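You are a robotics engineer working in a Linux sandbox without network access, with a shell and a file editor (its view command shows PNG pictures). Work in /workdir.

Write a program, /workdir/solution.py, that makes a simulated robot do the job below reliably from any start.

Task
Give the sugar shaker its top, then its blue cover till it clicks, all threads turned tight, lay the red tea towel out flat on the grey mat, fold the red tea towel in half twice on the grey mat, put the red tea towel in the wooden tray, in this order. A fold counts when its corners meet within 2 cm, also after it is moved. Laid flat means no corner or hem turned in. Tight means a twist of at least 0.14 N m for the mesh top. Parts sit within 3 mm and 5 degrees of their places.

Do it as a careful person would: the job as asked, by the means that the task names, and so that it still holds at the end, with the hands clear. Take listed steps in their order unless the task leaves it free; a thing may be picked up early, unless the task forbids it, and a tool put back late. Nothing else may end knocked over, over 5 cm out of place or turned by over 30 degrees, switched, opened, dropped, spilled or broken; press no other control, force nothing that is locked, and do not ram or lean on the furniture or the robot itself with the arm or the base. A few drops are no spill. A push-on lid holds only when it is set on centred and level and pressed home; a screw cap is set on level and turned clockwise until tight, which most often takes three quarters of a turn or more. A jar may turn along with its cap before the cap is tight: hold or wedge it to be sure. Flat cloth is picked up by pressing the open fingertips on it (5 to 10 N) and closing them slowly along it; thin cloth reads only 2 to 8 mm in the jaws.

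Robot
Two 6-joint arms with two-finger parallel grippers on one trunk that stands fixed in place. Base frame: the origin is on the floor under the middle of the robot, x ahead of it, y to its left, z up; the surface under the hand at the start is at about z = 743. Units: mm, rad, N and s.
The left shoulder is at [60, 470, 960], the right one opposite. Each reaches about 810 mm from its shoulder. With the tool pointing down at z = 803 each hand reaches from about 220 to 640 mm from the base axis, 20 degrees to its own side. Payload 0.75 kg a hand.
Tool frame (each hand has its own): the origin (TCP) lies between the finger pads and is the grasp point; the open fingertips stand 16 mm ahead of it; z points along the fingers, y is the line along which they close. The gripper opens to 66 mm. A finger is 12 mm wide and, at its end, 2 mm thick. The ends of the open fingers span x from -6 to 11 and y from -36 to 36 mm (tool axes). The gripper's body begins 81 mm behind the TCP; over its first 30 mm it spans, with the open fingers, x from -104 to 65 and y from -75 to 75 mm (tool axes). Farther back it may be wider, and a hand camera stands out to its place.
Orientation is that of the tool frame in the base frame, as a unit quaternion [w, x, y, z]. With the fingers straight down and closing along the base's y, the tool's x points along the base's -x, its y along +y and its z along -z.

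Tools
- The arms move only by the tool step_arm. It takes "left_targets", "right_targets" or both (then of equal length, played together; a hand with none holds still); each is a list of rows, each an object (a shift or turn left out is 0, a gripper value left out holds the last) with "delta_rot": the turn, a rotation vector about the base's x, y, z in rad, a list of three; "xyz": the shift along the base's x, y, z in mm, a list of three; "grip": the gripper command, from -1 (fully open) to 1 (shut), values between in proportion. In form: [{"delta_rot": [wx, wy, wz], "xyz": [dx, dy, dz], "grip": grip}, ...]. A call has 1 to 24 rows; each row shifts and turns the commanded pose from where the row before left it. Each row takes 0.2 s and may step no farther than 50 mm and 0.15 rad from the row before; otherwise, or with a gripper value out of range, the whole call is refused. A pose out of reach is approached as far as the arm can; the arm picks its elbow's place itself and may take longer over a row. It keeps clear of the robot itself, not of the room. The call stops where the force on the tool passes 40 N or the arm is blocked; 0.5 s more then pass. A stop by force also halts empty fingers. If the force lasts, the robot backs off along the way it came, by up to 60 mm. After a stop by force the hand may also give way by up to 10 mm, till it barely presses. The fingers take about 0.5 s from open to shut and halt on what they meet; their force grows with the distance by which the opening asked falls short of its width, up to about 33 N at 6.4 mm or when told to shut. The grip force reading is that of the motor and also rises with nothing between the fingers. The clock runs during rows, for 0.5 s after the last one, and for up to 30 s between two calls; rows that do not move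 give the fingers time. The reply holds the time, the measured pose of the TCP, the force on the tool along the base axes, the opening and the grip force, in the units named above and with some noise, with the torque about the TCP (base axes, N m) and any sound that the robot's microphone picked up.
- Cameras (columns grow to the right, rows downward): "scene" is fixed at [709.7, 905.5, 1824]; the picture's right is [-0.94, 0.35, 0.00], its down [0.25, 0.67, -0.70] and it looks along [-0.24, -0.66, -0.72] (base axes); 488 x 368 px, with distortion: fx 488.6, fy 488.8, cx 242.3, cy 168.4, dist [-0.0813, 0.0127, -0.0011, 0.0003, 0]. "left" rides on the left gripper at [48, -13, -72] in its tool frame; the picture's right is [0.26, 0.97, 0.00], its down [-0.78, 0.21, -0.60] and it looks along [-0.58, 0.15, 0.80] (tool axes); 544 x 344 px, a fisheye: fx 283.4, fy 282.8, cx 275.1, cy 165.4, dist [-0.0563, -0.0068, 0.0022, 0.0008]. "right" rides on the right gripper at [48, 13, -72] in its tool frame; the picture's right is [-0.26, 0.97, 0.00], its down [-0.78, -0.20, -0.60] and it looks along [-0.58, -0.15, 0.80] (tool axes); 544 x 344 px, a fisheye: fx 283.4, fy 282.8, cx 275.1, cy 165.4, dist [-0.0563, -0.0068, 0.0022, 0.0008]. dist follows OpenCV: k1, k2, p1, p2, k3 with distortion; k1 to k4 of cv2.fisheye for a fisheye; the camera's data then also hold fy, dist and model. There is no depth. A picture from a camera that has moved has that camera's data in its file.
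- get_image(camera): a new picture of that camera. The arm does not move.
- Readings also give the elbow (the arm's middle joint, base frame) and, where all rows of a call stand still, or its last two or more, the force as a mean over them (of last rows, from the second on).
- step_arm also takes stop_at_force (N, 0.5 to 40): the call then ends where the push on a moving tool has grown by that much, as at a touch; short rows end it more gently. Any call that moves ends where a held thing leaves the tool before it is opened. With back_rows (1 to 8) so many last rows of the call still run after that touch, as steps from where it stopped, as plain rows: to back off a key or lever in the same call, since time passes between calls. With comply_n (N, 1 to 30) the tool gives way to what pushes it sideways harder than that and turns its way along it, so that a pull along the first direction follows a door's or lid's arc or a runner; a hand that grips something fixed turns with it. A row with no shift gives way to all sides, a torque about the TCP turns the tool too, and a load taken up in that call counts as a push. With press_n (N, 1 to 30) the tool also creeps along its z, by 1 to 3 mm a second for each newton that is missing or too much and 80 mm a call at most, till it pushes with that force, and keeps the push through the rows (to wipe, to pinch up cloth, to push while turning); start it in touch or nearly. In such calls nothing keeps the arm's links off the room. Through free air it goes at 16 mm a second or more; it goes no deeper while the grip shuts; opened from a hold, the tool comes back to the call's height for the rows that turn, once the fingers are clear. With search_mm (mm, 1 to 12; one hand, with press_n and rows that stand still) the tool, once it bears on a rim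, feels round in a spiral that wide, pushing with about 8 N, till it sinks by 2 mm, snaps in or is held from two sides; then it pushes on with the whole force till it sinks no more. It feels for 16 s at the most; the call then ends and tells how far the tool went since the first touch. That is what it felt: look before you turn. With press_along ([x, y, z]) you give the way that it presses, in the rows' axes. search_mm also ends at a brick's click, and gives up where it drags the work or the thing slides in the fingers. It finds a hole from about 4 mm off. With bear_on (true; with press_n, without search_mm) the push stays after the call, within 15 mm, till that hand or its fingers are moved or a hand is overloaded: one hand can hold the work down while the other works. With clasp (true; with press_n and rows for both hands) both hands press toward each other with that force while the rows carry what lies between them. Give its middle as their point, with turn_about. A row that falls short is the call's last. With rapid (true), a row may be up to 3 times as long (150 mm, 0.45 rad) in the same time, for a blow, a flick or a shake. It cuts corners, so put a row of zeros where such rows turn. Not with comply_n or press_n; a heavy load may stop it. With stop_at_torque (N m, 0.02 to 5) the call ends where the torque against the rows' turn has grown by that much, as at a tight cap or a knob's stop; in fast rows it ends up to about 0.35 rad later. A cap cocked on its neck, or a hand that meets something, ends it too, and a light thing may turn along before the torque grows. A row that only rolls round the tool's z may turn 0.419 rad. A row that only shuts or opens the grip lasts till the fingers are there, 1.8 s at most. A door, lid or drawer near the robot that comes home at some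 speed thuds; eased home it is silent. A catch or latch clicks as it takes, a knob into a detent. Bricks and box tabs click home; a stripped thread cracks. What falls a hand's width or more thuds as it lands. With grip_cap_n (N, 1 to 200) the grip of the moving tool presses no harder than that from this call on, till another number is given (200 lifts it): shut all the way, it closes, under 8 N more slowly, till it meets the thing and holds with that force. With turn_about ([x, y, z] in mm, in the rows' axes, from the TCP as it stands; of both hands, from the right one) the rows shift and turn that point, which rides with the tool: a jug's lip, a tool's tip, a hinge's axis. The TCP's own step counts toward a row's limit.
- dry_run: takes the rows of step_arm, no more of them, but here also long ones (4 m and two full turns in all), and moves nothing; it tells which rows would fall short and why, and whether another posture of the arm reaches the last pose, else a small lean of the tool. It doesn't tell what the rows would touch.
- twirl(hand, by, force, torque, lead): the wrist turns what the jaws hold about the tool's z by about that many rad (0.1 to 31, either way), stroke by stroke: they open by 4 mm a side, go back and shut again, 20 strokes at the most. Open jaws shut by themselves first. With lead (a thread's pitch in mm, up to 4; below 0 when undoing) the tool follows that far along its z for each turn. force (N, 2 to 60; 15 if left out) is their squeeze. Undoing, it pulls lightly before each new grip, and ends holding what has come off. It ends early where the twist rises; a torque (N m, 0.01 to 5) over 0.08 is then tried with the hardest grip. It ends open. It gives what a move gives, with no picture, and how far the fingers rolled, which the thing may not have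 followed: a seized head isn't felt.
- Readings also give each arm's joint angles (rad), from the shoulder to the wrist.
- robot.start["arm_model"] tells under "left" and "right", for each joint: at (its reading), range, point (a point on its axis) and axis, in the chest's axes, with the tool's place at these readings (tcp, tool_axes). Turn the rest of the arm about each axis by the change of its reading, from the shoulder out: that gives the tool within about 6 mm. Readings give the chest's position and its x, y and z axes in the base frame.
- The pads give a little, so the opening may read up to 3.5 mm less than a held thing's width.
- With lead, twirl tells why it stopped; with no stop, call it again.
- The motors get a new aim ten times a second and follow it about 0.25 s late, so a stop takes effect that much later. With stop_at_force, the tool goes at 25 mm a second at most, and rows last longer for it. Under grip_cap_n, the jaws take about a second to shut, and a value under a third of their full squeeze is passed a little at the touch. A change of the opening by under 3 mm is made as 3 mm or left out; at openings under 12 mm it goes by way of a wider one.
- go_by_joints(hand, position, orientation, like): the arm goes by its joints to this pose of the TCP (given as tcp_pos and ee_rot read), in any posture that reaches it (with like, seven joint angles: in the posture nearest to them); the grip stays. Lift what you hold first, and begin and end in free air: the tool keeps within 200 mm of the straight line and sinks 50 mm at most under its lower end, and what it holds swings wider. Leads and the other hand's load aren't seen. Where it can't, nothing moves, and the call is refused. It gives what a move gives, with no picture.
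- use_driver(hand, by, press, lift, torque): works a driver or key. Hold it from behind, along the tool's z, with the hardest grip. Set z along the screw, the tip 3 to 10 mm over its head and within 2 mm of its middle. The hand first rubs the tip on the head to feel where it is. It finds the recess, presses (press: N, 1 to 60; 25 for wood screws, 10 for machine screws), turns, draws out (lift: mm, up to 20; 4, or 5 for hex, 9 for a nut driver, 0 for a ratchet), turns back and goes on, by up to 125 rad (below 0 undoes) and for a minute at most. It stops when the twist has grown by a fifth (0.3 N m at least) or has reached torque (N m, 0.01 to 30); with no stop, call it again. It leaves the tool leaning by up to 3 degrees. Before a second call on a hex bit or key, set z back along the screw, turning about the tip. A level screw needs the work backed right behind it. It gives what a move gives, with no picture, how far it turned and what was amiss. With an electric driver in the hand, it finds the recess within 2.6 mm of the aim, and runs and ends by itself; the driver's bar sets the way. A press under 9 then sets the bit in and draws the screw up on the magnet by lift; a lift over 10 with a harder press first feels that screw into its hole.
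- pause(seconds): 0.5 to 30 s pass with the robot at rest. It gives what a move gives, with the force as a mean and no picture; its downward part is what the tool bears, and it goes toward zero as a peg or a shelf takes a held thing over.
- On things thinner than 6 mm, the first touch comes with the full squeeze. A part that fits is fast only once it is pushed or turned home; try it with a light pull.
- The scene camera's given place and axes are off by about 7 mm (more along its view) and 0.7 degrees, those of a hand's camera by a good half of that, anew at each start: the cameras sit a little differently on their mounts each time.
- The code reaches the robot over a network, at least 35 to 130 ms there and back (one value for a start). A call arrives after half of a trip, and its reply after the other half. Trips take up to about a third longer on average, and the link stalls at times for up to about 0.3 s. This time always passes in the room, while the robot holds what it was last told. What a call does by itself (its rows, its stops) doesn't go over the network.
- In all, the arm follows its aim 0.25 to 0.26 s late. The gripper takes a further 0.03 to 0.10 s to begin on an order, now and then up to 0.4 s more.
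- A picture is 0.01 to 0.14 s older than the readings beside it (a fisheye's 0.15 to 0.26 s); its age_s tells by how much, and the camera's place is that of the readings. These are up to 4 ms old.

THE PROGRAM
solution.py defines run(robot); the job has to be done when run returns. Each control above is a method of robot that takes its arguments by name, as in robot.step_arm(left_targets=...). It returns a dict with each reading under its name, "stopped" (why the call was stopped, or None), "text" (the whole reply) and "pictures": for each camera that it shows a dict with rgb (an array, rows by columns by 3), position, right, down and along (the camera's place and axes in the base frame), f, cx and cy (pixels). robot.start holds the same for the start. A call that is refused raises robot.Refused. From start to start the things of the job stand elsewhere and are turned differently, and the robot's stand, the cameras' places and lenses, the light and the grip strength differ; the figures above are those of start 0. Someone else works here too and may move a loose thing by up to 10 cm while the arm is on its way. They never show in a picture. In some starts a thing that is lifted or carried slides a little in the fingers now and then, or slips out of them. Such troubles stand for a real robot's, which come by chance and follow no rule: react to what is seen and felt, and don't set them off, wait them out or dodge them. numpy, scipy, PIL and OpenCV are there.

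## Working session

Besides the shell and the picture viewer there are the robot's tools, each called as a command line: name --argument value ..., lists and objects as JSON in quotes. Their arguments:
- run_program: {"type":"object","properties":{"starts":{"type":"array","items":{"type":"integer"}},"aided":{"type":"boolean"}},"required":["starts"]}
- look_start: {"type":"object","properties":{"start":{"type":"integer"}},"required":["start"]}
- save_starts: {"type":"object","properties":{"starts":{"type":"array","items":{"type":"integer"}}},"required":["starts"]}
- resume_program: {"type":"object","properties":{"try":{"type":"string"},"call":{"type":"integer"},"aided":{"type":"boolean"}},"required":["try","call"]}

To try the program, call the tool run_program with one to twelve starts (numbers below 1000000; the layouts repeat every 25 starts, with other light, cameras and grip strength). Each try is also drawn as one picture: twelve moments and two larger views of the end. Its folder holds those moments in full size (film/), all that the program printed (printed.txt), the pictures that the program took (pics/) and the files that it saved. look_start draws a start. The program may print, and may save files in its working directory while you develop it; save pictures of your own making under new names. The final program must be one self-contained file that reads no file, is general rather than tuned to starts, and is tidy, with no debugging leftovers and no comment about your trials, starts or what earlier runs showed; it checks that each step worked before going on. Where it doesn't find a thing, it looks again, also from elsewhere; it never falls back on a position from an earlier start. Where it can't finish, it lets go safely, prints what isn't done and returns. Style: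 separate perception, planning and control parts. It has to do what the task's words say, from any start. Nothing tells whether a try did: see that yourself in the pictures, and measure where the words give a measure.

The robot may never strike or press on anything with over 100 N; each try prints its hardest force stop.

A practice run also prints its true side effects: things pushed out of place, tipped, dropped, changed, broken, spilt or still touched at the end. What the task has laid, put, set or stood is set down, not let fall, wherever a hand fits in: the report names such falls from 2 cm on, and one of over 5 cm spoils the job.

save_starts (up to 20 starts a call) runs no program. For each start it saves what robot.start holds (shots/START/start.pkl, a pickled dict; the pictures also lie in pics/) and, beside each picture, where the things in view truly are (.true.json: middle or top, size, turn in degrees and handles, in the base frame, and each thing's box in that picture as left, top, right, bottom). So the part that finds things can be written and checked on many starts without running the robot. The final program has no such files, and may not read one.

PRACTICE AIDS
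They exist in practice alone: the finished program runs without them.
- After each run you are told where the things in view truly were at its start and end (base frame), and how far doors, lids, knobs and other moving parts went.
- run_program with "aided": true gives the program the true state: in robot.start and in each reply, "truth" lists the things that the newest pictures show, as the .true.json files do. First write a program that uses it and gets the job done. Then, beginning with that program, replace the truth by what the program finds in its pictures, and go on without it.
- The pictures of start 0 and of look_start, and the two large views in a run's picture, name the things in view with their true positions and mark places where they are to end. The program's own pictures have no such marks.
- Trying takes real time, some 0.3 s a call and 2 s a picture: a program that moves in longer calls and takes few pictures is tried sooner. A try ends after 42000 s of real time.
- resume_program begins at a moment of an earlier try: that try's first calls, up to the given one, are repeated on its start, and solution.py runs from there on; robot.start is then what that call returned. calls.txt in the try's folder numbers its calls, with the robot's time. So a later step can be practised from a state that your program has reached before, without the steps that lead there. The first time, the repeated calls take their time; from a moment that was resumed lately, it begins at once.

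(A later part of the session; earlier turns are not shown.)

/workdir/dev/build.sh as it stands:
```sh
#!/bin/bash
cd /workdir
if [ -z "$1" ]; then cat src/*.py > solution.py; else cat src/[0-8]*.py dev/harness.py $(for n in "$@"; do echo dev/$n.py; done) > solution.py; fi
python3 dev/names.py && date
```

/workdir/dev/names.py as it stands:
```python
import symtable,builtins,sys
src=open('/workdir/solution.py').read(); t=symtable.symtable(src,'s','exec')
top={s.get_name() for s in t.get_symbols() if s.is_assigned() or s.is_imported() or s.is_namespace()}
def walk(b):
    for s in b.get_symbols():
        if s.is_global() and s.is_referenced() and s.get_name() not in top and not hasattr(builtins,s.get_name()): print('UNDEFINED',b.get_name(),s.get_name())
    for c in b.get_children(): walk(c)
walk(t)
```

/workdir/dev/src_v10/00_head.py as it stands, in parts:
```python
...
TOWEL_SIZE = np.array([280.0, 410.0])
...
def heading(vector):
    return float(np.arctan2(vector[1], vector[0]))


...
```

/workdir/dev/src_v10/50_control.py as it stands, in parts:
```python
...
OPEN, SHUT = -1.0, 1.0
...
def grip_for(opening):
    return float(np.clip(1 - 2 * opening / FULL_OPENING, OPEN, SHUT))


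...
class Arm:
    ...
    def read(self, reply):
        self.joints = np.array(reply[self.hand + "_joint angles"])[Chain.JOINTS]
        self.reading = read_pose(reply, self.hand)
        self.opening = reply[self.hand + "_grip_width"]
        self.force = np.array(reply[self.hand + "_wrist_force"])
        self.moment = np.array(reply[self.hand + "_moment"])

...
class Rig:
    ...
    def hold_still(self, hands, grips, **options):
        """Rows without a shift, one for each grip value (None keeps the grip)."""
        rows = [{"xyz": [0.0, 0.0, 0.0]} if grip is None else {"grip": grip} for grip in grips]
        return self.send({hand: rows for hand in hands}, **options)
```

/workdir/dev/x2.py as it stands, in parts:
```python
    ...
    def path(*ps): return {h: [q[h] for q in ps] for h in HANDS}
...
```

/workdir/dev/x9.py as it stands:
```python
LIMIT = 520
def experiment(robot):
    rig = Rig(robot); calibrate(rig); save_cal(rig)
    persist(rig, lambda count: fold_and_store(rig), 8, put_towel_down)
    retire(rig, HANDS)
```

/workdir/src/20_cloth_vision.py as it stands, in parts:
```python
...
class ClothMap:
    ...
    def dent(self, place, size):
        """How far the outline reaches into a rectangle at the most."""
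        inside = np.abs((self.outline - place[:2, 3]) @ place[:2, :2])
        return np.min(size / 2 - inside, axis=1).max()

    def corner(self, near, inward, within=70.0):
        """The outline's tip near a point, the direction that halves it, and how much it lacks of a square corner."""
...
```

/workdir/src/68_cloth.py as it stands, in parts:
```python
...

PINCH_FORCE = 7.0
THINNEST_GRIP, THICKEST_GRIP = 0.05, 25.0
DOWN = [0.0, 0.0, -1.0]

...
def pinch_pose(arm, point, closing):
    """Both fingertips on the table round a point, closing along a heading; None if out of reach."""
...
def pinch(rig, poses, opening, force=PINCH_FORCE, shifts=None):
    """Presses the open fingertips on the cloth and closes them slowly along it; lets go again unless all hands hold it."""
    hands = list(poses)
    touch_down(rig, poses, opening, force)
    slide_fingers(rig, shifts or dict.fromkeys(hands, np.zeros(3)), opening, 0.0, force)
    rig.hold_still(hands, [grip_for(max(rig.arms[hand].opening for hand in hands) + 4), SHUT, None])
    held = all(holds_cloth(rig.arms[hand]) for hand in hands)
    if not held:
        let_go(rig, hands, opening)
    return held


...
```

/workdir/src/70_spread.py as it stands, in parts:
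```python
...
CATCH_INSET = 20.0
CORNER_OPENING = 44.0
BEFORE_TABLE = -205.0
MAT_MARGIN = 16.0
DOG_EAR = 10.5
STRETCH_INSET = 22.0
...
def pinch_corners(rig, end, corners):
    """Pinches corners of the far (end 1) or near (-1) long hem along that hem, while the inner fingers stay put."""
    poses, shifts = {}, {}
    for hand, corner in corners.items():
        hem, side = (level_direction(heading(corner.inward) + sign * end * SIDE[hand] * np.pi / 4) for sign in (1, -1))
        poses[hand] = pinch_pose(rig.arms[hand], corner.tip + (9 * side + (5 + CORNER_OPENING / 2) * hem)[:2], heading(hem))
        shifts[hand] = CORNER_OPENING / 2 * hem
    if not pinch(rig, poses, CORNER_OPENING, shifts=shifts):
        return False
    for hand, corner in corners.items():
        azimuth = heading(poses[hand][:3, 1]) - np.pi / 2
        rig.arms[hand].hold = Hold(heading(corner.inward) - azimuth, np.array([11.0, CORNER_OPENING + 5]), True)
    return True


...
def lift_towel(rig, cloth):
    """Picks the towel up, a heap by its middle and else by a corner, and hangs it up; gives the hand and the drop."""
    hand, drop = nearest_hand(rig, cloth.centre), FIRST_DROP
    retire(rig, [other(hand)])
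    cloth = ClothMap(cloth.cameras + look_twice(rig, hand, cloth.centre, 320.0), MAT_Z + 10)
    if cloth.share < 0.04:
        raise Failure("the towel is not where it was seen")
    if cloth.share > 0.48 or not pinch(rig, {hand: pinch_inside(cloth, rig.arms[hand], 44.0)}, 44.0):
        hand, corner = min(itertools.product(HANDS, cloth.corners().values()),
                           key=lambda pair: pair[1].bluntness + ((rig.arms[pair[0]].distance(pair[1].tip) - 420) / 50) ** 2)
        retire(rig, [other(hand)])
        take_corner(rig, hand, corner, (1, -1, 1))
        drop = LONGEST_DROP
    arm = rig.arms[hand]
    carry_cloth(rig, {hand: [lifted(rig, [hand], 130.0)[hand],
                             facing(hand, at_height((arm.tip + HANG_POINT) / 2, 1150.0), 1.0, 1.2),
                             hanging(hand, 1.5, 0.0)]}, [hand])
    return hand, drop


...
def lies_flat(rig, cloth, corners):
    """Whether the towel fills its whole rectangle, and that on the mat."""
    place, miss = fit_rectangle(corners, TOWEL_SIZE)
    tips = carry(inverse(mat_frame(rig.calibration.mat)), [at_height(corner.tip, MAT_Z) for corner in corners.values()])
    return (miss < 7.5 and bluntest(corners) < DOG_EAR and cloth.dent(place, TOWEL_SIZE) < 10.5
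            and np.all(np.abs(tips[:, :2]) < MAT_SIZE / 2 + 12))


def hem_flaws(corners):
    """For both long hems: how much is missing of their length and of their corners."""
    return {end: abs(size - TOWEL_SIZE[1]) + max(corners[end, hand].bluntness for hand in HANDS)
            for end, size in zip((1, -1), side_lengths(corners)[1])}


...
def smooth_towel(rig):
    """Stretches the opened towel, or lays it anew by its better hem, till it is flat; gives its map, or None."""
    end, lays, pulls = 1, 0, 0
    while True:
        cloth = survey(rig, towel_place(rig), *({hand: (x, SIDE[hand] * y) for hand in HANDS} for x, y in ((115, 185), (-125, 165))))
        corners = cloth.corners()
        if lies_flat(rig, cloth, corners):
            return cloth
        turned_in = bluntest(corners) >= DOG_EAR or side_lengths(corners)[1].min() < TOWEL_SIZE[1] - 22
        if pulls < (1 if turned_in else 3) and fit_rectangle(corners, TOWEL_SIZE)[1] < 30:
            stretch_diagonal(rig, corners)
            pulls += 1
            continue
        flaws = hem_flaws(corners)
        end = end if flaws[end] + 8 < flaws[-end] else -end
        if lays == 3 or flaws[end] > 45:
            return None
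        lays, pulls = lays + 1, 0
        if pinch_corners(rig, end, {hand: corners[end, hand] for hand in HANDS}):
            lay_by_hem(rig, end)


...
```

```bash
cd /workdir && cat dev/harness.py dev/hooks.py dev/hooks2.py dev/pinchstat.py dev/laystat.py; ls; ls -d */065* 2>/dev/null | head -3
```

```text
# ---------------------------------------------------------------- development harness
import pickle, time, traceback, os, sys
np.set_printoptions(precision=1, suppress=True, linewidth=200)
LOOKS = []
LOGF = open('log.txt', 'w')
STATE = {'truth': None, 'calls': 0, 't': 0.0}
def print(*a): note('>> PRINT', *a)
def note(*a):
    LOGF.write(' '.join(map(str, (f"[{STATE['calls']} {STATE['t']:.0f}s]", *a))) + '\n'); LOGF.flush()
def thing(name):
    return [t for t in STATE['truth'] if t['name'] == name][0]
def brief():
    out = []
    for t in STATE['truth'] or []:
        if t['name'] == 'red tea towel':
            out.append(f"towel own {np.array(t['own_corners']).astype(int).tolist()} top {t['top_z']} open {t['lies_open']}")
        elif t['name'] in ('shaker can', 'mesh top', 'blue cover'):
            out.append(f"{t['name'].split()[1]} {np.array(t['centre']).astype(int).tolist()} y{t['yaw']:.0f} t{t['tilt']}")
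    return ' | '.join(out)
class Spy:
    def __init__(self, robot):
        self._r = robot; self.start = robot.start; self.Refused = robot.Refused
        STATE['truth'] = robot.start.get('truth')
    def __getattr__(self, name):
        f = getattr(self._r, name)
        def call(**kw):
            t0 = time.time()
            r = f(**kw)
            STATE['calls'] += 1; STATE['t'] = r.get('time_s', STATE['t'])
            if r.get('truth'):
                old = {t['name']: t for t in STATE['truth'] or []}; old.update({t['name']: t for t in r['truth']}); STATE['truth'] = list(old.values())
            if name != 'get_image':
                extra = [l for l in r['text'].split('\n') if not l.startswith(('time_s', 'left_', 'right_', 'chest', 'left joints', 'right joints'))]
                opts = {k: v for k, v in kw.items() if not k.endswith('targets')}
                hands = [h for h in HANDS if h + '_targets' in kw or kw.get('hand') == h or name == 'pause']
                note('   .', name, opts or '', [len(kw[k]) for k in kw if k.endswith('targets')], f'{time.time()-t0:.1f}s', *[f"{h[0]} p{r[h+'_tcp_pos']} F{r[h+'_wrist_force']} M{r[h+'_moment']} w{r[h+'_grip_width']} g{r[h+'_grasp_force']}" for h in hands if h+'_tcp_pos' in r], *extra, r['stopped'] and 'STOP:' + r['stopped'] or '')
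            return r
        return call
def caller():
    f = sys._getframe(2)
    while f.f_code.co_name.startswith('<') or f.f_code.co_name in ('look_down', 'look_twice', 'g'): f = f.f_back
    return f.f_code.co_name
_look = Rig.look
def _logged_look(self, name, **kw):
    c = _look(self, name, **kw)
    d = copy.copy(c).__dict__.copy(); d['rgb'] = cv2.imencode('.jpg', c.rgb.astype(np.uint8)[..., ::-1], [1, 96, cv2.IMWRITE_JPEG_SAMPLING_FACTOR, cv2.IMWRITE_JPEG_SAMPLING_FACTOR_444])[1]; d['clear'] = cv2.imencode('.png', (c.clear > 0.5).astype(np.uint8))[1]
    LOOKS.append(dict(name=name, cam=d, truth=STATE['truth'], call=STATE['calls'], tag=STATE.get('tag') or caller(), mat=self.calibration.mat.copy(),
                      poses={h: a.pose for h, a in self.arms.items()}, opening={h: a.opening for h, a in self.arms.items()}))
    note('look', len(LOOKS) - 1, name, LOOKS[-1]['tag'], brief())
    return c
Rig.look = _logged_look
def snap(rig, tag, *names):
    STATE['tag'] = tag
    out = [rig.look(n) for n in names]
    STATE['tag'] = ''
    return out
def save_cal(rig):
    c = rig.calibration
    pickle.dump(dict(start={k: v for k, v in rig.robot.start.items() if k != 'pictures'} | {'pictures': {k: dict(v) for k, v in rig.robot.start['pictures'].items()}},
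                     offsets=c.offsets, mounts=c.mounts, mat=c.mat), open('cal.pkl', 'wb'))
    note('cal', c.mat, c.offsets['left'] * 1000, c.offsets['right'] * 1000, c.mounts['left'][:3], c.mounts['right'][:3])
def resumed(robot, folder):
    d = pickle.load(open(f'/workdir/runs/{folder}/cal.pkl', 'rb'))
    robot.start = d['start']; rig = Rig(robot); c = rig.calibration
    c.offsets, c.mounts, c.mat = d['offsets'], d['mounts'], d['mat']
    rig.pause()
    for a in rig.arms.values():
        _, axes, points = a.chain.links(a.joints)
        a.lead = np.clip(-np.array([0.008, 0.0125, 0.009, 0, 0.02, 0]) * np.r_[np.cross(axes[:3], points[4] - points[:3]) @ a.force / 1000, axes[3:] @ a.moment], -0.025, 0.025)
    save_cal(rig)
    return rig
def run(robot):
    try:
        experiment(Spy(robot))
    except BaseException as e:
        note(traceback.format_exc()); sys.stdout.write('EXC ' + repr(e)[:200] + '\n')
    finally:
        pickle.dump(LOOKS, open('looks.pkl', 'wb'))
def variant():
    import re
    return int(re.search(r'start(\d+)', os.getcwd()).group(1))
RIG = []
def to_cal(points):
    m = thing('grey mat'); true = frame(m['top'], turn(np.radians(m['yaw'] + 90) * UP))
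    return carry(mat_frame(RIG[-1].calibration.mat) @ inverse(true), points)
_init = Rig.__init__
def _kept(self, robot): _init(self, robot); RIG.append(self)
Rig.__init__ = _kept
def corners():
    return to_cal(np.array(thing('red tea towel')['own_corners'], float))
def cs(): return corners().astype(int).tolist()
def hook(name, after=None):
    f = globals()[name]
    def g(*a, **k):
        try:
            r = f(*a, **k)
        except Failure as e:
            note('>> <', name, 'FAILED', e); raise
        note('>> <', name, after(r, *a) if after else '')
        return r
    globals()[name] = g
def grips(rig, look=True):
    if look and STATE['truth']: snap(rig, 'truth', 'scene')
    out = []
    for h, a in rig.arms.items():
        if a.opening < 30:
            d = length(corners() - a.tip) if STATE['truth'] else np.zeros(1)
            out.append(f"{h[0]}:w{a.opening} tip{a.tip.astype(int)} c{d.argmin()}@{d.min():.0f}")
    return ' '.join(out)
def run_number():
    import re
    return int(re.search(r'/(\d+)_[^/]*$', os.getcwd()).group(1))
def tell(rig, tag, *cams):
    snap(rig, tag, *(cams or ('scene',)))
    t = thing('red tea towel')
    note('>>', tag, cs(), 'top', t['top_z'], 'open', t['lies_open'], grips(rig, False))
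def named_corners():
    c = corners(); m = c.mean(0)
    return {(f, h): int(np.argmax((c - m)[:, 0] * (1 if f == 'far' else -1) + (c - m)[:, 1] * SIDE[h])) for f in ('far', 'near') for h in HANDS}
V = open('/workdir/dev/variant').read().split()
def spread4():
    c = corners(); return max(length(a - b) for a in c for b in c).round(1)
def pairs():
    c = corners(); return (c[0] - c[1]).round().tolist(), (c[3] - c[2]).round().tolist()
def sides():
    c = corners(); return length(c - np.roll(c, -1, 0)).round().astype(int).tolist()
def finger_pose(point, axes, opening):
    s = -np.sign(axes[2, 1]) or 1.0
    return frame(np.asarray(point, float) - axes[:3, :3] @ (TIP + [0, s * opening / 2, 0]), axes[:3, :3])
hook("pinch", lambda r, rig, poses, *a: f"{r} aim {[carry(p, TIP).astype(int) for p in poses.values()]} lean {[round(float(np.arccos(-p[2,2])),2) for p in poses.values()]} {grips(rig)}")
hook('catch_lowest_corner', lambda r, rig, *a: f"span {r:.0f} {grips(rig)}")
hook('stretch_diagonal')
hook('lay_by_hem', lambda r, rig, end: end)
def ctext(c): return [(k.tip.round().astype(int).tolist(), round(float(k.bluntness))) for k in c.values()]
def truth_line():
    if not STATE['truth']: return ''
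    t = thing('red tea towel'); return f"TRUE {cs()} {sides()} top {t['top_z']} open {t['lies_open']} spread {spread4()}"
_corners = ClothMap.corners
def _logged_corners(self):
    c = _corners(self)
    place, miss = fit_rectangle(c, TOWEL_SIZE)
    extra = f"miss {miss:.0f} dent {self.dent(place, TOWEL_SIZE):.0f}" if self.share > 0.7 else ''
    note('>> SURVEY', extra, [round(float(k.bluntness)) for k in c.values()], [x.round().tolist() for x in side_lengths(c)], truth_line()); return c
ClothMap.corners = _logged_corners
hook('flaps', lambda r, cam, *a: f"{ {h: round(float(v), 2) for h, v in r[1].items()} }")
hook('smooth_towel', lambda r, *a: 'FLAT' if r else 'gave up')
hook('fold_lengthwise', lambda r, rig, *a: (STATE['truth'] and snap(rig, 'strip', 'scene'), 'STRIP ' + truth_line())[1])
hook('pin_end', lambda r, rig, *a: (STATE['truth'] and snap(rig, 'pin', 'left'), str(rig.arms['left'].tip.round()) + truth_line())[1])
hook('shovel_corner', lambda r, rig, *a: (STATE['truth'] and snap(rig, 'shovel', 'right'), f"w{rig.arms['right'].opening} " + truth_line())[1])
hook('find_tray', lambda r, rig, *a: f"{r[:2, 3]} {np.degrees(heading(r[:3, 0])):.0f}" + (f" true {to_cal(np.array(thing('wooden tray')['centre'], float))[:2]} {thing('wooden tray')['yaw'] + 90:.0f}" if STATE['truth'] else ''))
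hook('check_tray', lambda *a: 'DONE')
hook('put_towel_down')
_note = Rig.note
def _limited(self, reply):
    if STATE['t'] > LIMIT: raise KeyboardInterrupt('time')
    return _note(self, reply)
Rig.note = _limited
hook('stacked_tips', lambda r, *a: f"GAP {length(r[:, None] - r).max():.0f} true {spread4() if STATE['truth'] else ''}")
import re,glob,sys
out=[]
for f in sorted(sum([glob.glob(f'/workdir/runs/{r}_*/log.txt') for r in sys.argv[1:]],[])):
    L=[l for l in open(f) if 'step_arm' in l or '< pinch' in l]
    for i,l in enumerate(L):
        if '< pinch' in l and 'FAILED' not in l:
            g=lambda s:re.findall(r'w([\d.]+) g([\d.]+)',s); t=lambda s:int(re.search(r' (\d+)s\]',s).group(1))
            for a,b in zip(g(L[i-2]),g(L[i-1])): out.append((float(a[0]),float(a[1]),float(b[0]),float(b[1]),t(L[i-1])-t(L[i-2])))
print(len(out)); print([o for o in sorted(out) if o[1]<20 or o[4]>3 or abs(o[0]-o[2])>0.3])
import re,glob,sys
for r in sys.argv[1:]:
  out=[]
  for f in sorted(glob.glob(f'/workdir/runs/{r}_*/log.txt')):
    s='';face=None;fl=None
    for l in open(f):
        if '>>' not in l: continue
        m=re.search(r"flaps (\{.*\})",l)
        if m: fl=eval(m.group(1))
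        if 'catch_lowest_corner span' in l: s+='c'
        if '< lay_by_hem' in l and 'FAILED' not in l:
            if fl: s+='A' if fl['left']>fl['right'] else 'B'; fl=None
            else: s+='N' if '-1' in l.split('lay_by_hem')[1] else 'F'
        if '< stretch_diagonal' in l: s+='s'
        if '< free_corner' in l: s+='e'
        if 'FLAT' in l: s+='='
        if 'Setback' in l or ('FAILED' in l and not s.endswith('!')): s+='' if s.endswith('!') else '!'
        m=re.search(r'SURVEY  .*spread ([\d.]+)',l)
        if m: s+=f'({float(m.group(1)):.0f})'
        m=re.search(r'GAP (\d+)',l)
        if m: s+=f'~{m.group(1)}'
        if 'DONE' in l: s+='.'
    out.append(f.split('start')[1].split('/')[0]+':'+s)
  print(r,'  '.join(out))
dev
pics
runs
shots
solution.py
src
start0
view
runs/065_start103
runs/065_start114
runs/065_start163
```

```bash
cd /workdir && python3 dev/pinchstat.py 065 064 063 062; grep -n "step_arm" runs/065_start163/log.txt | grep -B3 -A3 "press_n': 7.0" | tail -30 | cut -c1-330
```

```text
255
[(1.8, 12.4, 1.8, 32.6, 6), (1.9, 9.5, 1.6, 33.4, 1), (1.9, 9.7, 1.7, 32.7, 3), (1.9, 12.7, 1.7, 33.0, 2), (2.0, 4.3, 2.0, 23.2, 2), (2.0, 9.5, 1.5, 33.1, 2), (2.0, 12.4, 1.8, 32.4, 6), (2.0, 12.9, 1.7, 32.8, 2), (2.0, 14.1, 1.6, 32.1, 2), (2.0, 14.4, 1.6, 33.9, 1), (2.0, 14.9, 1.8, 19.1, 2), (2.0, 19.2, 2.2, 21.8, 2), (2.1, 7.4, 2.0, 23.7, 2), (2.1, 27.8, 2.8, 6.0, 6), (2.2, 5.7, 1.4, 33.4, 1), (2.2, 13.0, 1.6, 30.1, 7), (2.2, 15.4, 1.9, 30.9, 2), (2.2, 19.2, 2.2, 20.3, 1), (2.2, 24.6, 2.6, 24.5, 1), (2.2, 28.7, 2.6, 9.1, 6), (2.2, 32.6, 3.0, 5.3, 6), (2.2, 32.7, 2.5, 7.1, 7), (2.2, 32.8, 2.6, 10.7, 6), (2.2, 33.1, 2.5, 9.9, 6), (2.2, 33.4, 3.1, 3.4, 6), (2.3, 4.4, 1.7, 33.1, 1), (2.3, 4.7, 1.7, 31.8, 3), (2.3, 9.7, 2.0, 27.9, 7), (2.3, 14.9, 2.0, 30.7,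 1), (2.3, 18.4, 2.2, 23.1, 6), (2.3, 23.7, 2.9, 3.8, 7), (2.3, 27.5, 2.8, 7.5, 6), (2.3, 31.8, 2.3, 32.2, 7), (2.3, 32.1, 2.7, 7.1, 7), (2.3, 32.8, 2.7, 8.4, 6), (2.3, 32.8, 2.7, 9.2, 6), (2.3, 32.8, 2.9, 33.1, 1), (2.3, 33.0, 3.0, 4.1, 6), (2.3, 33.2, 2.3, 32.9, 6), (2.4, 7.4, 1.9, 29.4, 3), (2.4, 11.5, 2.4, 25.7, 1), (2.4, 12.2, 2.2, 25.8, 2), (2.4, 12.6, 2.2, 31.3, 1), (2.4, 13.5, 2.4, 22.4, 6), (2.4, 16.3, 3.1, 3.4, 6), (2.4, 18.6, 2.0, 32.6, 1), (2.4, 23.6, 3.5, 3.2, 6), (2.4, 25.7, 2.6, 9.2, 6), (2.4, 26.0, 2.9, 5.6, 6), (2.4, 26.2, 2.4, 26.0, 6), (2.4, 32.5, 2.4, 27.4, 7), (2.4, 33.4, 2.4, 27.8, 7), (2.5, 8.8, 2.1, 21.1, 2), (2.5, 10.8, 2.0, 27.1, 6), (2.5, 11.7, 2.0, 33.2, 1), (2.5, 11.7, 2.3, 27.4, 7), (2.5, 12.2, 2.3, 27.0, 2), (2.5, 12.6, 2.3, 27.2, 1), (2.5, 13.4, 2.2, 28.7, 6), (2.5, 13.8, 2.3, 27.3, 1), (2.5, 13.9, 2.3, 23.6, 6), (2.5, 14.5, 2.3, 32.1, 3), (2.5, 24.1, 2.5, 24.1, 7), (2.6, 4.0, 2.0, 26.5, 2), (2.6, 6.7, 2.3, 30.6, 7), (2.6, 8.2, 2.3, 23.9, 2), (2.6, 9.5, 2.2, 27.8, 6), (2.6, 10.5, 2.3, 27.7, 6), (2.6, 10.6, 2.2, 32.8, 2), (2.6, 11.0, 2.2, 28.8, 1), (2.6, 11.6, 2.2, 27.4, 6), (2.6, 12.0, 2.2, 33.0, 3), (2.6, 12.0, 2.3, 21.0, 7), (2.6, 12.2, 2.2, 29.1, 2), (2.6, 12.4, 2.3, 33.2, 2), (2.6, 12.7, 2.3, 33.1, 2), (2.6, 13.2, 2.4, 22.8, 2), (2.6, 15.5, 2.2, 26.8, 7), (2.6, 16.3, 2.6, 28.8, 7), (2.6, 17.3, 2.0, 27.7, 3), (2.6, 25.4, 2.3, 32.7, 2), (2.6, 29.2, 2.2, 28.8, 2), (2.6, 33.3, 2.6, 28.3, 7), (2.7, 3.3, 2.2, 24.4, 2), (2.7, 7.3, 2.3, 18.9, 2), (2.7, 7.3, 2.6, 12.6, 11), (2.7, 7.7, 2.7, 19.1, 6), (2.7, 8.0, 2.4, 19.7, 3), (2.7, 8.6, 2.1, 22.7, 6), (2.7, 9.4, 2.3, 26.8, 6), (2.7, 9.6, 2.6, 26.3, 2), (2.7, 10.0, 2.4, 27.0, 6), (2.7, 10.2, 2.1, 31.9, 2), (2.7, 10.2, 2.5, 27.2, 7), (2.7, 10.4, 2.4, 26.2, 7), (2.7, 10.8, 2.4, 28.6, 7), (2.7, 11.0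, 2.5, 23.2, 6), (2.7, 11.1, 2.4, 22.1, 7), (2.7, 11.7, 2.4, 25.0, 7), (2.7, 13.4, 2.4, 26.6, 7), (2.8, 5.3, 2.2, 33.0, 2), (2.8, 5.3, 2.4, 32.2, 2), (2.8, 6.7, 2.5, 26.7, 1), (2.8, 6.8, 2.4, 19.7, 2), (2.8, 6.9, 2.2, 29.0, 6), (2.8, 7.2, 2.4, 19.2, 2), (2.8, 7.3, 2.2, 25.8, 6), (2.8, 7.7, 2.4, 23.9, 2), (2.8, 7.7, 2.4, 23.9, 3), (2.8, 8.0, 2.5, 26.1, 7), (2.8, 8.6, 2.5, 27.8, 1), (2.8, 8.7, 2.4, 26.1, 6), (2.8, 9.0, 2.5, 19.6, 6), (2.8, 9.8, 2.5, 26.3, 7), (2.8, 14.1, 2.4, 29.1, 6), (2.9, 3.2, 2.4, 16.1, 2), (2.9, 5.0, 1.6, 27.9, 1), (2.9, 5.3, 2.0, 14.6, 3), (2.9, 5.5, 2.5, 15.5, 6), (2.9, 5.8, 2.6, 32.4, 6), (2.9, 6.8, 2.5, 18.7, 7), (2.9, 7.3, 2.6, 26.6, 6), (2.9, 7.4, 2.6, 26.1, 6), (2.9, 7.6, 2.4, 20.8, 2), (2.9, 7.9, 2.6, 26.9, 6), (2.9, 8.4, 2.4, 25.8, 6), (3.0, 3.5, 1.7, 16.4, 6), (3.0, 4.3, 2.4, 23.0, 11), (3.0, 4.6, 2.4, 23.2, 2), (3.0, 5.4, 2.6, 15.2, 2), (3.0, 5.6, 2.2, 32.7, 2), (3.0, 6.5, 2.6, 16.8, 6), (3.0, 9.2, 2.3, 23.9, 2), (3.0, 11.0, 2.7, 32.7, 2), (3.1, 3.2, 2.4, 24.3, 2), (3.1, 4.1, 2.5, 26.6, 2), (3.1, 4.8, 2.6, 26.7, 3), (3.1, 4.9, 2.7, 14.2, 7), (3.1, 6.0, 2.7, 20.8, 3), (3.1, 6.3, 2.4, 20.1, 3), (3.1, 9.3, 2.5, 19.7, 3), (3.2, 4.0, 1.7, 19.0, 2), (3.2, 4.1, 2.5, 25.2, 7), (3.2, 4.2, 2.3, 32.0, 1), (3.2, 11.6, 2.8, 31.1, 2), (3.2, 32.6, 5.7, 4.9, 6), (3.3, 4.4, 1.6, 18.9, 6), (3.4, 3.7, 2.5, 22.3, 2), (3.4, 3.8, 2.7, 20.1, 7), (3.5, 11.2, 3.1, 28.2, 2), (3.6, 5.0, 2.4, 24.0, 2), (3.6, 8.9, 4.2, 4.0, 6), (3.6, 12.0, 2.9, 26.5, 2), (3.7, 0.1, 2.5, 22.4, 2), (3.8, 7.9, 3.1, 22.4, 2), (4.0, 0.1, 2.2, 27.4, 2), (4.0, 4.7, 2.2, 21.3, 2), (4.0, 4.8, 2.4, 22.0, 3), (4.0, 5.7, 2.6, 14.6, 2), (4.0, 7.1, 3.4, 17.6, 2), (4.0, 18.3, 5.8, 4.2, 6), (4.1, 19.9, 4.8, 5.2, 7), (4.1, 25.9, 3.4, 33.3, 2), (4.1, 33.2, 4.4, 20.1, 2), (4.2, 3.2, 2.4, 30.7, 2), (4.2,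 3.7, 2.5, 19.5, 2), (4.2, 8.8, 3.0, 18.5, 1), (4.3, 10.6, 3.4, 32.8, 1), (4.3, 32.7, 4.7, 21.0, 2), (4.4, 3.8, 2.4, 26.1, 2), (4.4, 4.3, 2.2, 33.1, 2), (4.5, 4.1, 3.2, 21.5, 2), (4.5, 5.4, 3.4, 21.0, 7), (4.6, 6.5, 3.8, 18.4, 7), (4.6, 9.0, 3.8, 32.9, 2), (4.6, 20.3, 3.8, 17.1, 3), (4.8, 4.8, 2.7, 15.5, 11), (4.8, 17.3, 4.1, 27.8, 2), (4.9, 7.4, 3.9, 25.1, 2), (5.0, 3.7, 3.8, 33.0, 2), (5.1, 0.0, 2.2, 33.0, 11), (5.2, 0.0, 2.7, 11.0, 6), (5.3, 0.0, 2.7, 10.3, 6), (6.1, 18.1, 6.1, 14.4, 2), (6.7, 13.1, 1.7, 25.3, 2), (7.0, 26.6, 7.6, 18.4, 2), (7.8, 19.9, 2.4, 6.2, 12), (7.8, 20.1, 3.7, 32.9, 3), (7.9, 14.7, 7.6, 12.3, 2), (8.7, 23.4, 9.0, 21.3, 2), (8.7, 25.6, 7.8, 30.0, 6), (8.8, 5.6, 6.4, 8.1, 6), (11.3, 0.8, 3.9, 33.2, 1), (12.8, 0.1, 7.7, 2.7, 7), (18.0, 1.7, 5.5, 6.7, 6), (42.6, 0.1, 44.2, 0.1, 2), (43.2, 0.0, 43.7, 0.0, 1), (43.2, 0.0, 43.9, 0.1, 2), (43.2, 0.1, 43.5, 0.1, 1), (43.4, 0.1, 43.6, 0.0, 1), (43.4, 0.1, 43.8, 0.2, 2), (43.5, 0.0, 44.2, 0.0, 1), (43.7, 0.0, 43.9, 0.1, 1), (43.9, 0.0, 44.2, 0.0, 1)]
272:[272 378s]    . step_arm  [6] 1.3s l p[493.2, 306.4, 809.6] F[-6.5, 1.6, 0.7] M[0.1, 0.2, 0.01] w44.6 g0.1 
273:[273 380s]    . step_arm  [4] 2.9s l p[497.1, 305.6, 773.3] F[-5.4, 1.5, 2.4] M[0.1, 0.18, -0.02] w44.6 g0.0 
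274:[274 381s]    . step_arm  [2] 2.8s l p[495.2, 305.4, 760.3] F[0.0, -0.8, 5.5] M[0.02, 0.16, 0.01] w44.6 g0.0 
275:[275 382s]    . step_arm {'press_n': 7.0, 'press_along': [0.0, 0.0, -1.0]} [3] 3.7s l p[496.1, 305.1, 759.7] F[-1.1, 1.4, 8.8] M[-0.03, 0.25, -0.02] w44.3 g0.1 
276:[276 387s]    . step_arm {'press_n': 7.0, 'press_along': [0.0, 0.0, -1.0]} [12] 19.9s l p[496.1, 303.2, 759.4] F[-0.9, -0.2, 7.8] M[-0.07, -0.22, 0.0] w4.3 g32.7 
277:[277 389s]    . step_arm  [3] 7.2s l p[496.1, 303.9, 759.3] F[-0.2, -1.1, 8.1] M[0.0, 0.02, -0.06] w4.7 g21.0 
281:[280 395s]    . step_arm  [22] 16.8s l p[395.4, 19.5, 1318.8] F[-6.9, 5.2, -6.7] M[0.01, -0.05, 0.1] w4.3 g19.9 
282:[281 396s]    . step_arm  [1] 2.4s r p[345.6, -599.6, 1028.4] F[6.6, -2.7, 1.3] M[0.0, -0.14, 0.0] w65.7 g0.0 
--
339:[334 480s]    . step_arm  [7] 4.5s r p[460.8, -90.2, 809.5] F[-8.6, -7.4, 1.1] M[-0.04, 0.13, 0.01] w44.0 g0.1 
340:[335 481s]    . step_arm  [4] 2.9s r p[462.4, -90.0, 775.8] F[0.9, 1.8, 2.7] M[-0.12, 0.1, -0.02] w44.0 g0.2 
341:[336 482s]    . step_arm  [2] 2.1s r p[462.1, -89.5, 761.7] F[2.6, 1.9, 8.3] M[-0.13, 0.18, 0.03] w44.0 g0.0 
342:[337 484s]    . step_arm {'press_n': 7.0, 'press_along': [0.0, 0.0, -1.0]} [3] 3.5s r p[462.8, -88.7, 761.5] F[1.7, 1.0, 9.0] M[-0.18, 0.16, 0.03] w44.0 g0.0 
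343:[338 486s]    . step_arm {'press_n': 7.0, 'press_along': [0.0, 0.0, -1.0]} [12] 9.8s r p[462.5, -71.6, 761.6] F[-7.6, -10.0, 9.2] M[0.11, -0.03, 0.0] w2.5 g20.2 
344:[339 489s]    . step_arm  [3] 8.3s r p[462.0, -72.1, 761.9] F[-3.7, -4.0, 1.3] M[0.11, -0.1, -0.01] w2.2 g33.0 
348:[342 494s]    . step_arm  [13, 13] 9.6s l p[439.0, 94.1, 1062.1] F[-0.3, -0.6, -3.1] M[-0.11, -0.14, 0.08] w1.6 g33.0 r p[443.5, -237.4, 1069.9] F[-8.2, -4.4, -5.2] M[0.12, -0.14, 0.04] w2.2 g33.0 
349:[343 499s]    . step_arm  [24, 24] 14.5s l p[478.0, 98.5, 800.5] F[-6.8, 1.6, 1.1] M[0.01, 0.0, 0.03] w1.6 g33.3 r p[490.8, -238.7, 800.4] F[-8.0, -1.3, 1.2] M[0.05, -0.14, 0.07] w2.2 g32.6 
--
372:[362 532s]    . step_arm  [5, 5] 1.1s l p[467.3, 107.6, 807.4] F[-7.9, 6.4, 0.9] M[-0.1, -0.15, 0.01] w45.9 g0.2 r p[487.6, -263.9, 808.5] F[-6.5, -5.2, 1.7] M[0.12, -0.06, 0.03] w45.9 g0.0 
373:[363 534s]    . step_arm  [4, 4] 0.9s l p[468.5, 107.4, 774.6] F[2.3, -1.1, 3.1] M[0.11, 0.17, 0.01] w45.9 g0.0 r p[488.7, -264.1, 774.3] F[-5.1, -3.7, 2.8] M[-0.01, 0.03, -0.05] w45.9 g0.1 
374:[364 535s]    . step_arm  [2, 2] 1.5s l p[467.5, 107.1, 761.4] F[-6.3, 5.6, 6.5] M[0.16, 0.1, 0.04] w45.9 g0.1 r p[488.8, -265.1, 762.2] F[-7.3, -3.5, 8.3] M[-0.08, 0.12, -0.08] w45.9 g0.0 
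375:[365 536s]    . step_arm {'press_n': 7.0, 'press_along': [0.0, 0.0, -1.0]} [3, 3] 3.3s l p[469.2, 105.7, 761.1] F[-0.6, 1.1, 8.3] M[0.21, 0.25, -0.03] w45.9 g0.2 r p[489.4, -265.2, 762.2] F[-7.7, -4.5, 9.9] M[-0.15, 0.2, -0.06] w45.9 g0.0 
376:[366 542s]    . step_arm {'press_n': 7.0, 'press_along': [0.0, 0.0, -1.0]} [12, 12] 20.5s l p[469.3, 104.0, 761.1] F[-0.7, 1.1, 9.6] M[0.06, 0.01, 0.01] w2.5 g32.5 r p[492.6, -264.7, 762.2] F[-5.3, -2.6, 9.6] M[0.06, 0.05, -0.05] w2.5 g33.0 
377:[367 544s]    . step_arm  [3, 3] 5.5s l p[469.5, 104.1, 761.1] F[3.7, -4.0, 9.1] M[0.19, 0.13, -0.05] w2.5 g33.0 r p[492.8, -264.6, 762.2] F[-5.2, -4.6, 9.8] M[0.04, -0.07, 0.04] w2.5 g33.2 
381:[370 549s]    . step_arm  [16, 16] 11.6s l p[570.6, 65.5, 909.0] F[-12.1, 6.5, 0.5] M[0.05, -0.02, 0.06] w2.5 g33.1 r p[567.1, -314.2, 907.2] F[-10.2, -5.7, -1.4] M[0.1, -0.03, 0.06] w2.5 g33.1 
382:[371 552s]    . step_arm  [12, 12] 9.3s l p[387.8, 59.5, 773.8] F[5.0, -7.8, -3.7] M[0.1, 0.07, 0.07] w2.5 g33.2 r p[394.7, -314.7, 774.2] F[6.2, 4.7, -3.9] M[-0.11, 0.06, -0.07] w2.5 g32.7 
```

```bash
cd /workdir && cp -r src dev/src_v11 && python3 - <<'E'
import sys; sys.path.insert(0,'dev'); from ed import sub
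f='src/70_spread.py'
sub(f,"DOG_EAR = 10.5","DOG_EAR = 6.5")
sub(f,"cloth.dent(place, TOWEL_SIZE) < 10.5","cloth.dent(place, TOWEL_SIZE) < 10")
sub(f,"abs(size - TOWEL_SIZE[1]) + max(corners","abs(size - TOWEL_SIZE[1]) + 2 * max(corners")
sub(f,"key=lambda pair: pair[1].bluntness + (","key=lambda pair: 2 * pair[1].bluntness + (")
sub(f,"""        corners = cloth.corners()
        if lies_flat""","""        if cloth.share < 0.75:
            return None
        corners = cloth.corners()
        if lies_flat""")
sub(f,"CORNER_OPENING = 44.0\n","CORNER_OPENING = 44.0\nCORNER_MARGINS = np.array([12.0, 9.0])\n")
sub(f,"""        poses[hand] = pinch_pose(rig.arms[hand], corner.tip + (9 * side + (5 + CORNER_OPENING / 2) * hem)[:2], heading(hem))
        shifts[hand] = CORNER_OPENING / 2 * hem
""","""        shifts[hand] = CORNER_OPENING / 2 * hem
        poses[hand] = pinch_pose(rig.arms[hand], corner.tip + (CORNER_MARGINS @ [side, hem] + shifts[hand])[:2], heading(hem))
""")
sub(f,"np.array([11.0, CORNER_OPENING + 5])","CORNER_MARGINS + [2.0, CORNER_OPENING]")
f='src/68_cloth.py'
sub(f,"""    rig.hold_still(hands, [grip_for(max(rig.arms[hand].opening for hand in hands) + 4), SHUT, None])
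""","""    for arm in [rig.arms[hand] for hand in hands] * 2:
        if arm.squeeze < FIRM_GRIP:
            rig.hold_still([arm.hand], [grip_for(arm.opening + 4), SHUT, None])
""")
sub(f,"PINCH_FORCE = 7.0\n","PINCH_FORCE = 7.0\nFIRM_GRIP = 14.0\n")
sub('src/50_control.py',"""        self.force = np""","""        self.squeeze = reply[self.hand + "_grasp_force"]
        self.force = np""")
E
python3 dev/laystat.py 060 061 062 063 064 065; grep -n "\.force" src/*.py
```

```text
060 100:ccBsNsFs=(30)(24)!cccAsNs  101:!ccAss=(17)(11).  103:!  104:ccBsNsNsNsc!ccAsss=  106:c!cccAs=(10)(12).  107:ccA=(16)(13).  108:ccAs=(22)(9).  110:ccANsssFNccBFccA!  111:ccBs=(10)(7).  113:!ccBNsNsssF=(20)(18)!cc  114:!  123:cccAs=(11)(8).
061 125:ccA  126:ccB  127:ccA  128:ccccc  129:ccA  130:ccA  131:ccA  132:ccB  133:c!  134:ccA
062 12:ccAFs=(22)(25)!  126:ccBs=(33)(11).  128:ccc(432)B(421)F  132:cc  135:ccAFs=(17)(19).  136:cccss=(19)  137:ccs=(86)(80).  138:ccAs=(15)(11).  15:c!  16:ccsB=(12)(14).  19:ccsBNN  21:cccsss=(7)(5).
063 139:ccAs=(70)(73).  140:ccAs=(12)(10).  141:ccA=(22)(12).  142:cccBsNs=(17)(14).  143:ccBsssNsss=(14)(14).  144:ccB=(18)(20).  145:ccA=(19)(23).  146:ccB=(13)(25).  147:ccA=(12)(11).  148:cccBs=(12)(10).  149:ccAss=(14)(9)!ccA=  150:ccB=(46)(26).
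064 151:ccBsssNs=  152:ccAs=(8)(6).  153:ccBNs=(12)(18).  154:ccAss=(20)(20).  155:ccAs=(21)(24).  156:c!  157:ccBs=(13)(16).  158:ccBs=(11)(11).  159:ccBF=(8)(11).  160:ccAs=(15)(18).  161:cc  162:ccBs=(14)(15).
065 103:!ccAs=(34)~5(36)~21.  114:!ccBsNNccBNFNscc  163:!ccA=(32)~22(21)~18.  165:ccBFs=(11)~14(12)~10.  166:ccBNsssFsFccA=(14)~16(19)~18.  167:!cccAs=(25)~13(22)~15.  168:!ccB(494)(494)ccBss=(10)~3(14)~7.  169:ccBFs=(12)~4(8)~2.  170:ccBs=(13)~10(10)~14.  171:!ccB=(18)~18(28)~8.  172:ccA=(18)~20(24)~33!ccA(443)N(385)c!  173:ccBs=(11)~10(15)~11.
src/50_control.py:35:        self.force = np.array(reply[self.hand + "_wrist_force"])
```

```bash
cd /workdir && sed -i 's/LIMIT = 520/LIMIT = 560/' dev/x9.py && dev/build.sh hooks hooks2 x9
```

```text
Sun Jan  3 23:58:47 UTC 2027
```

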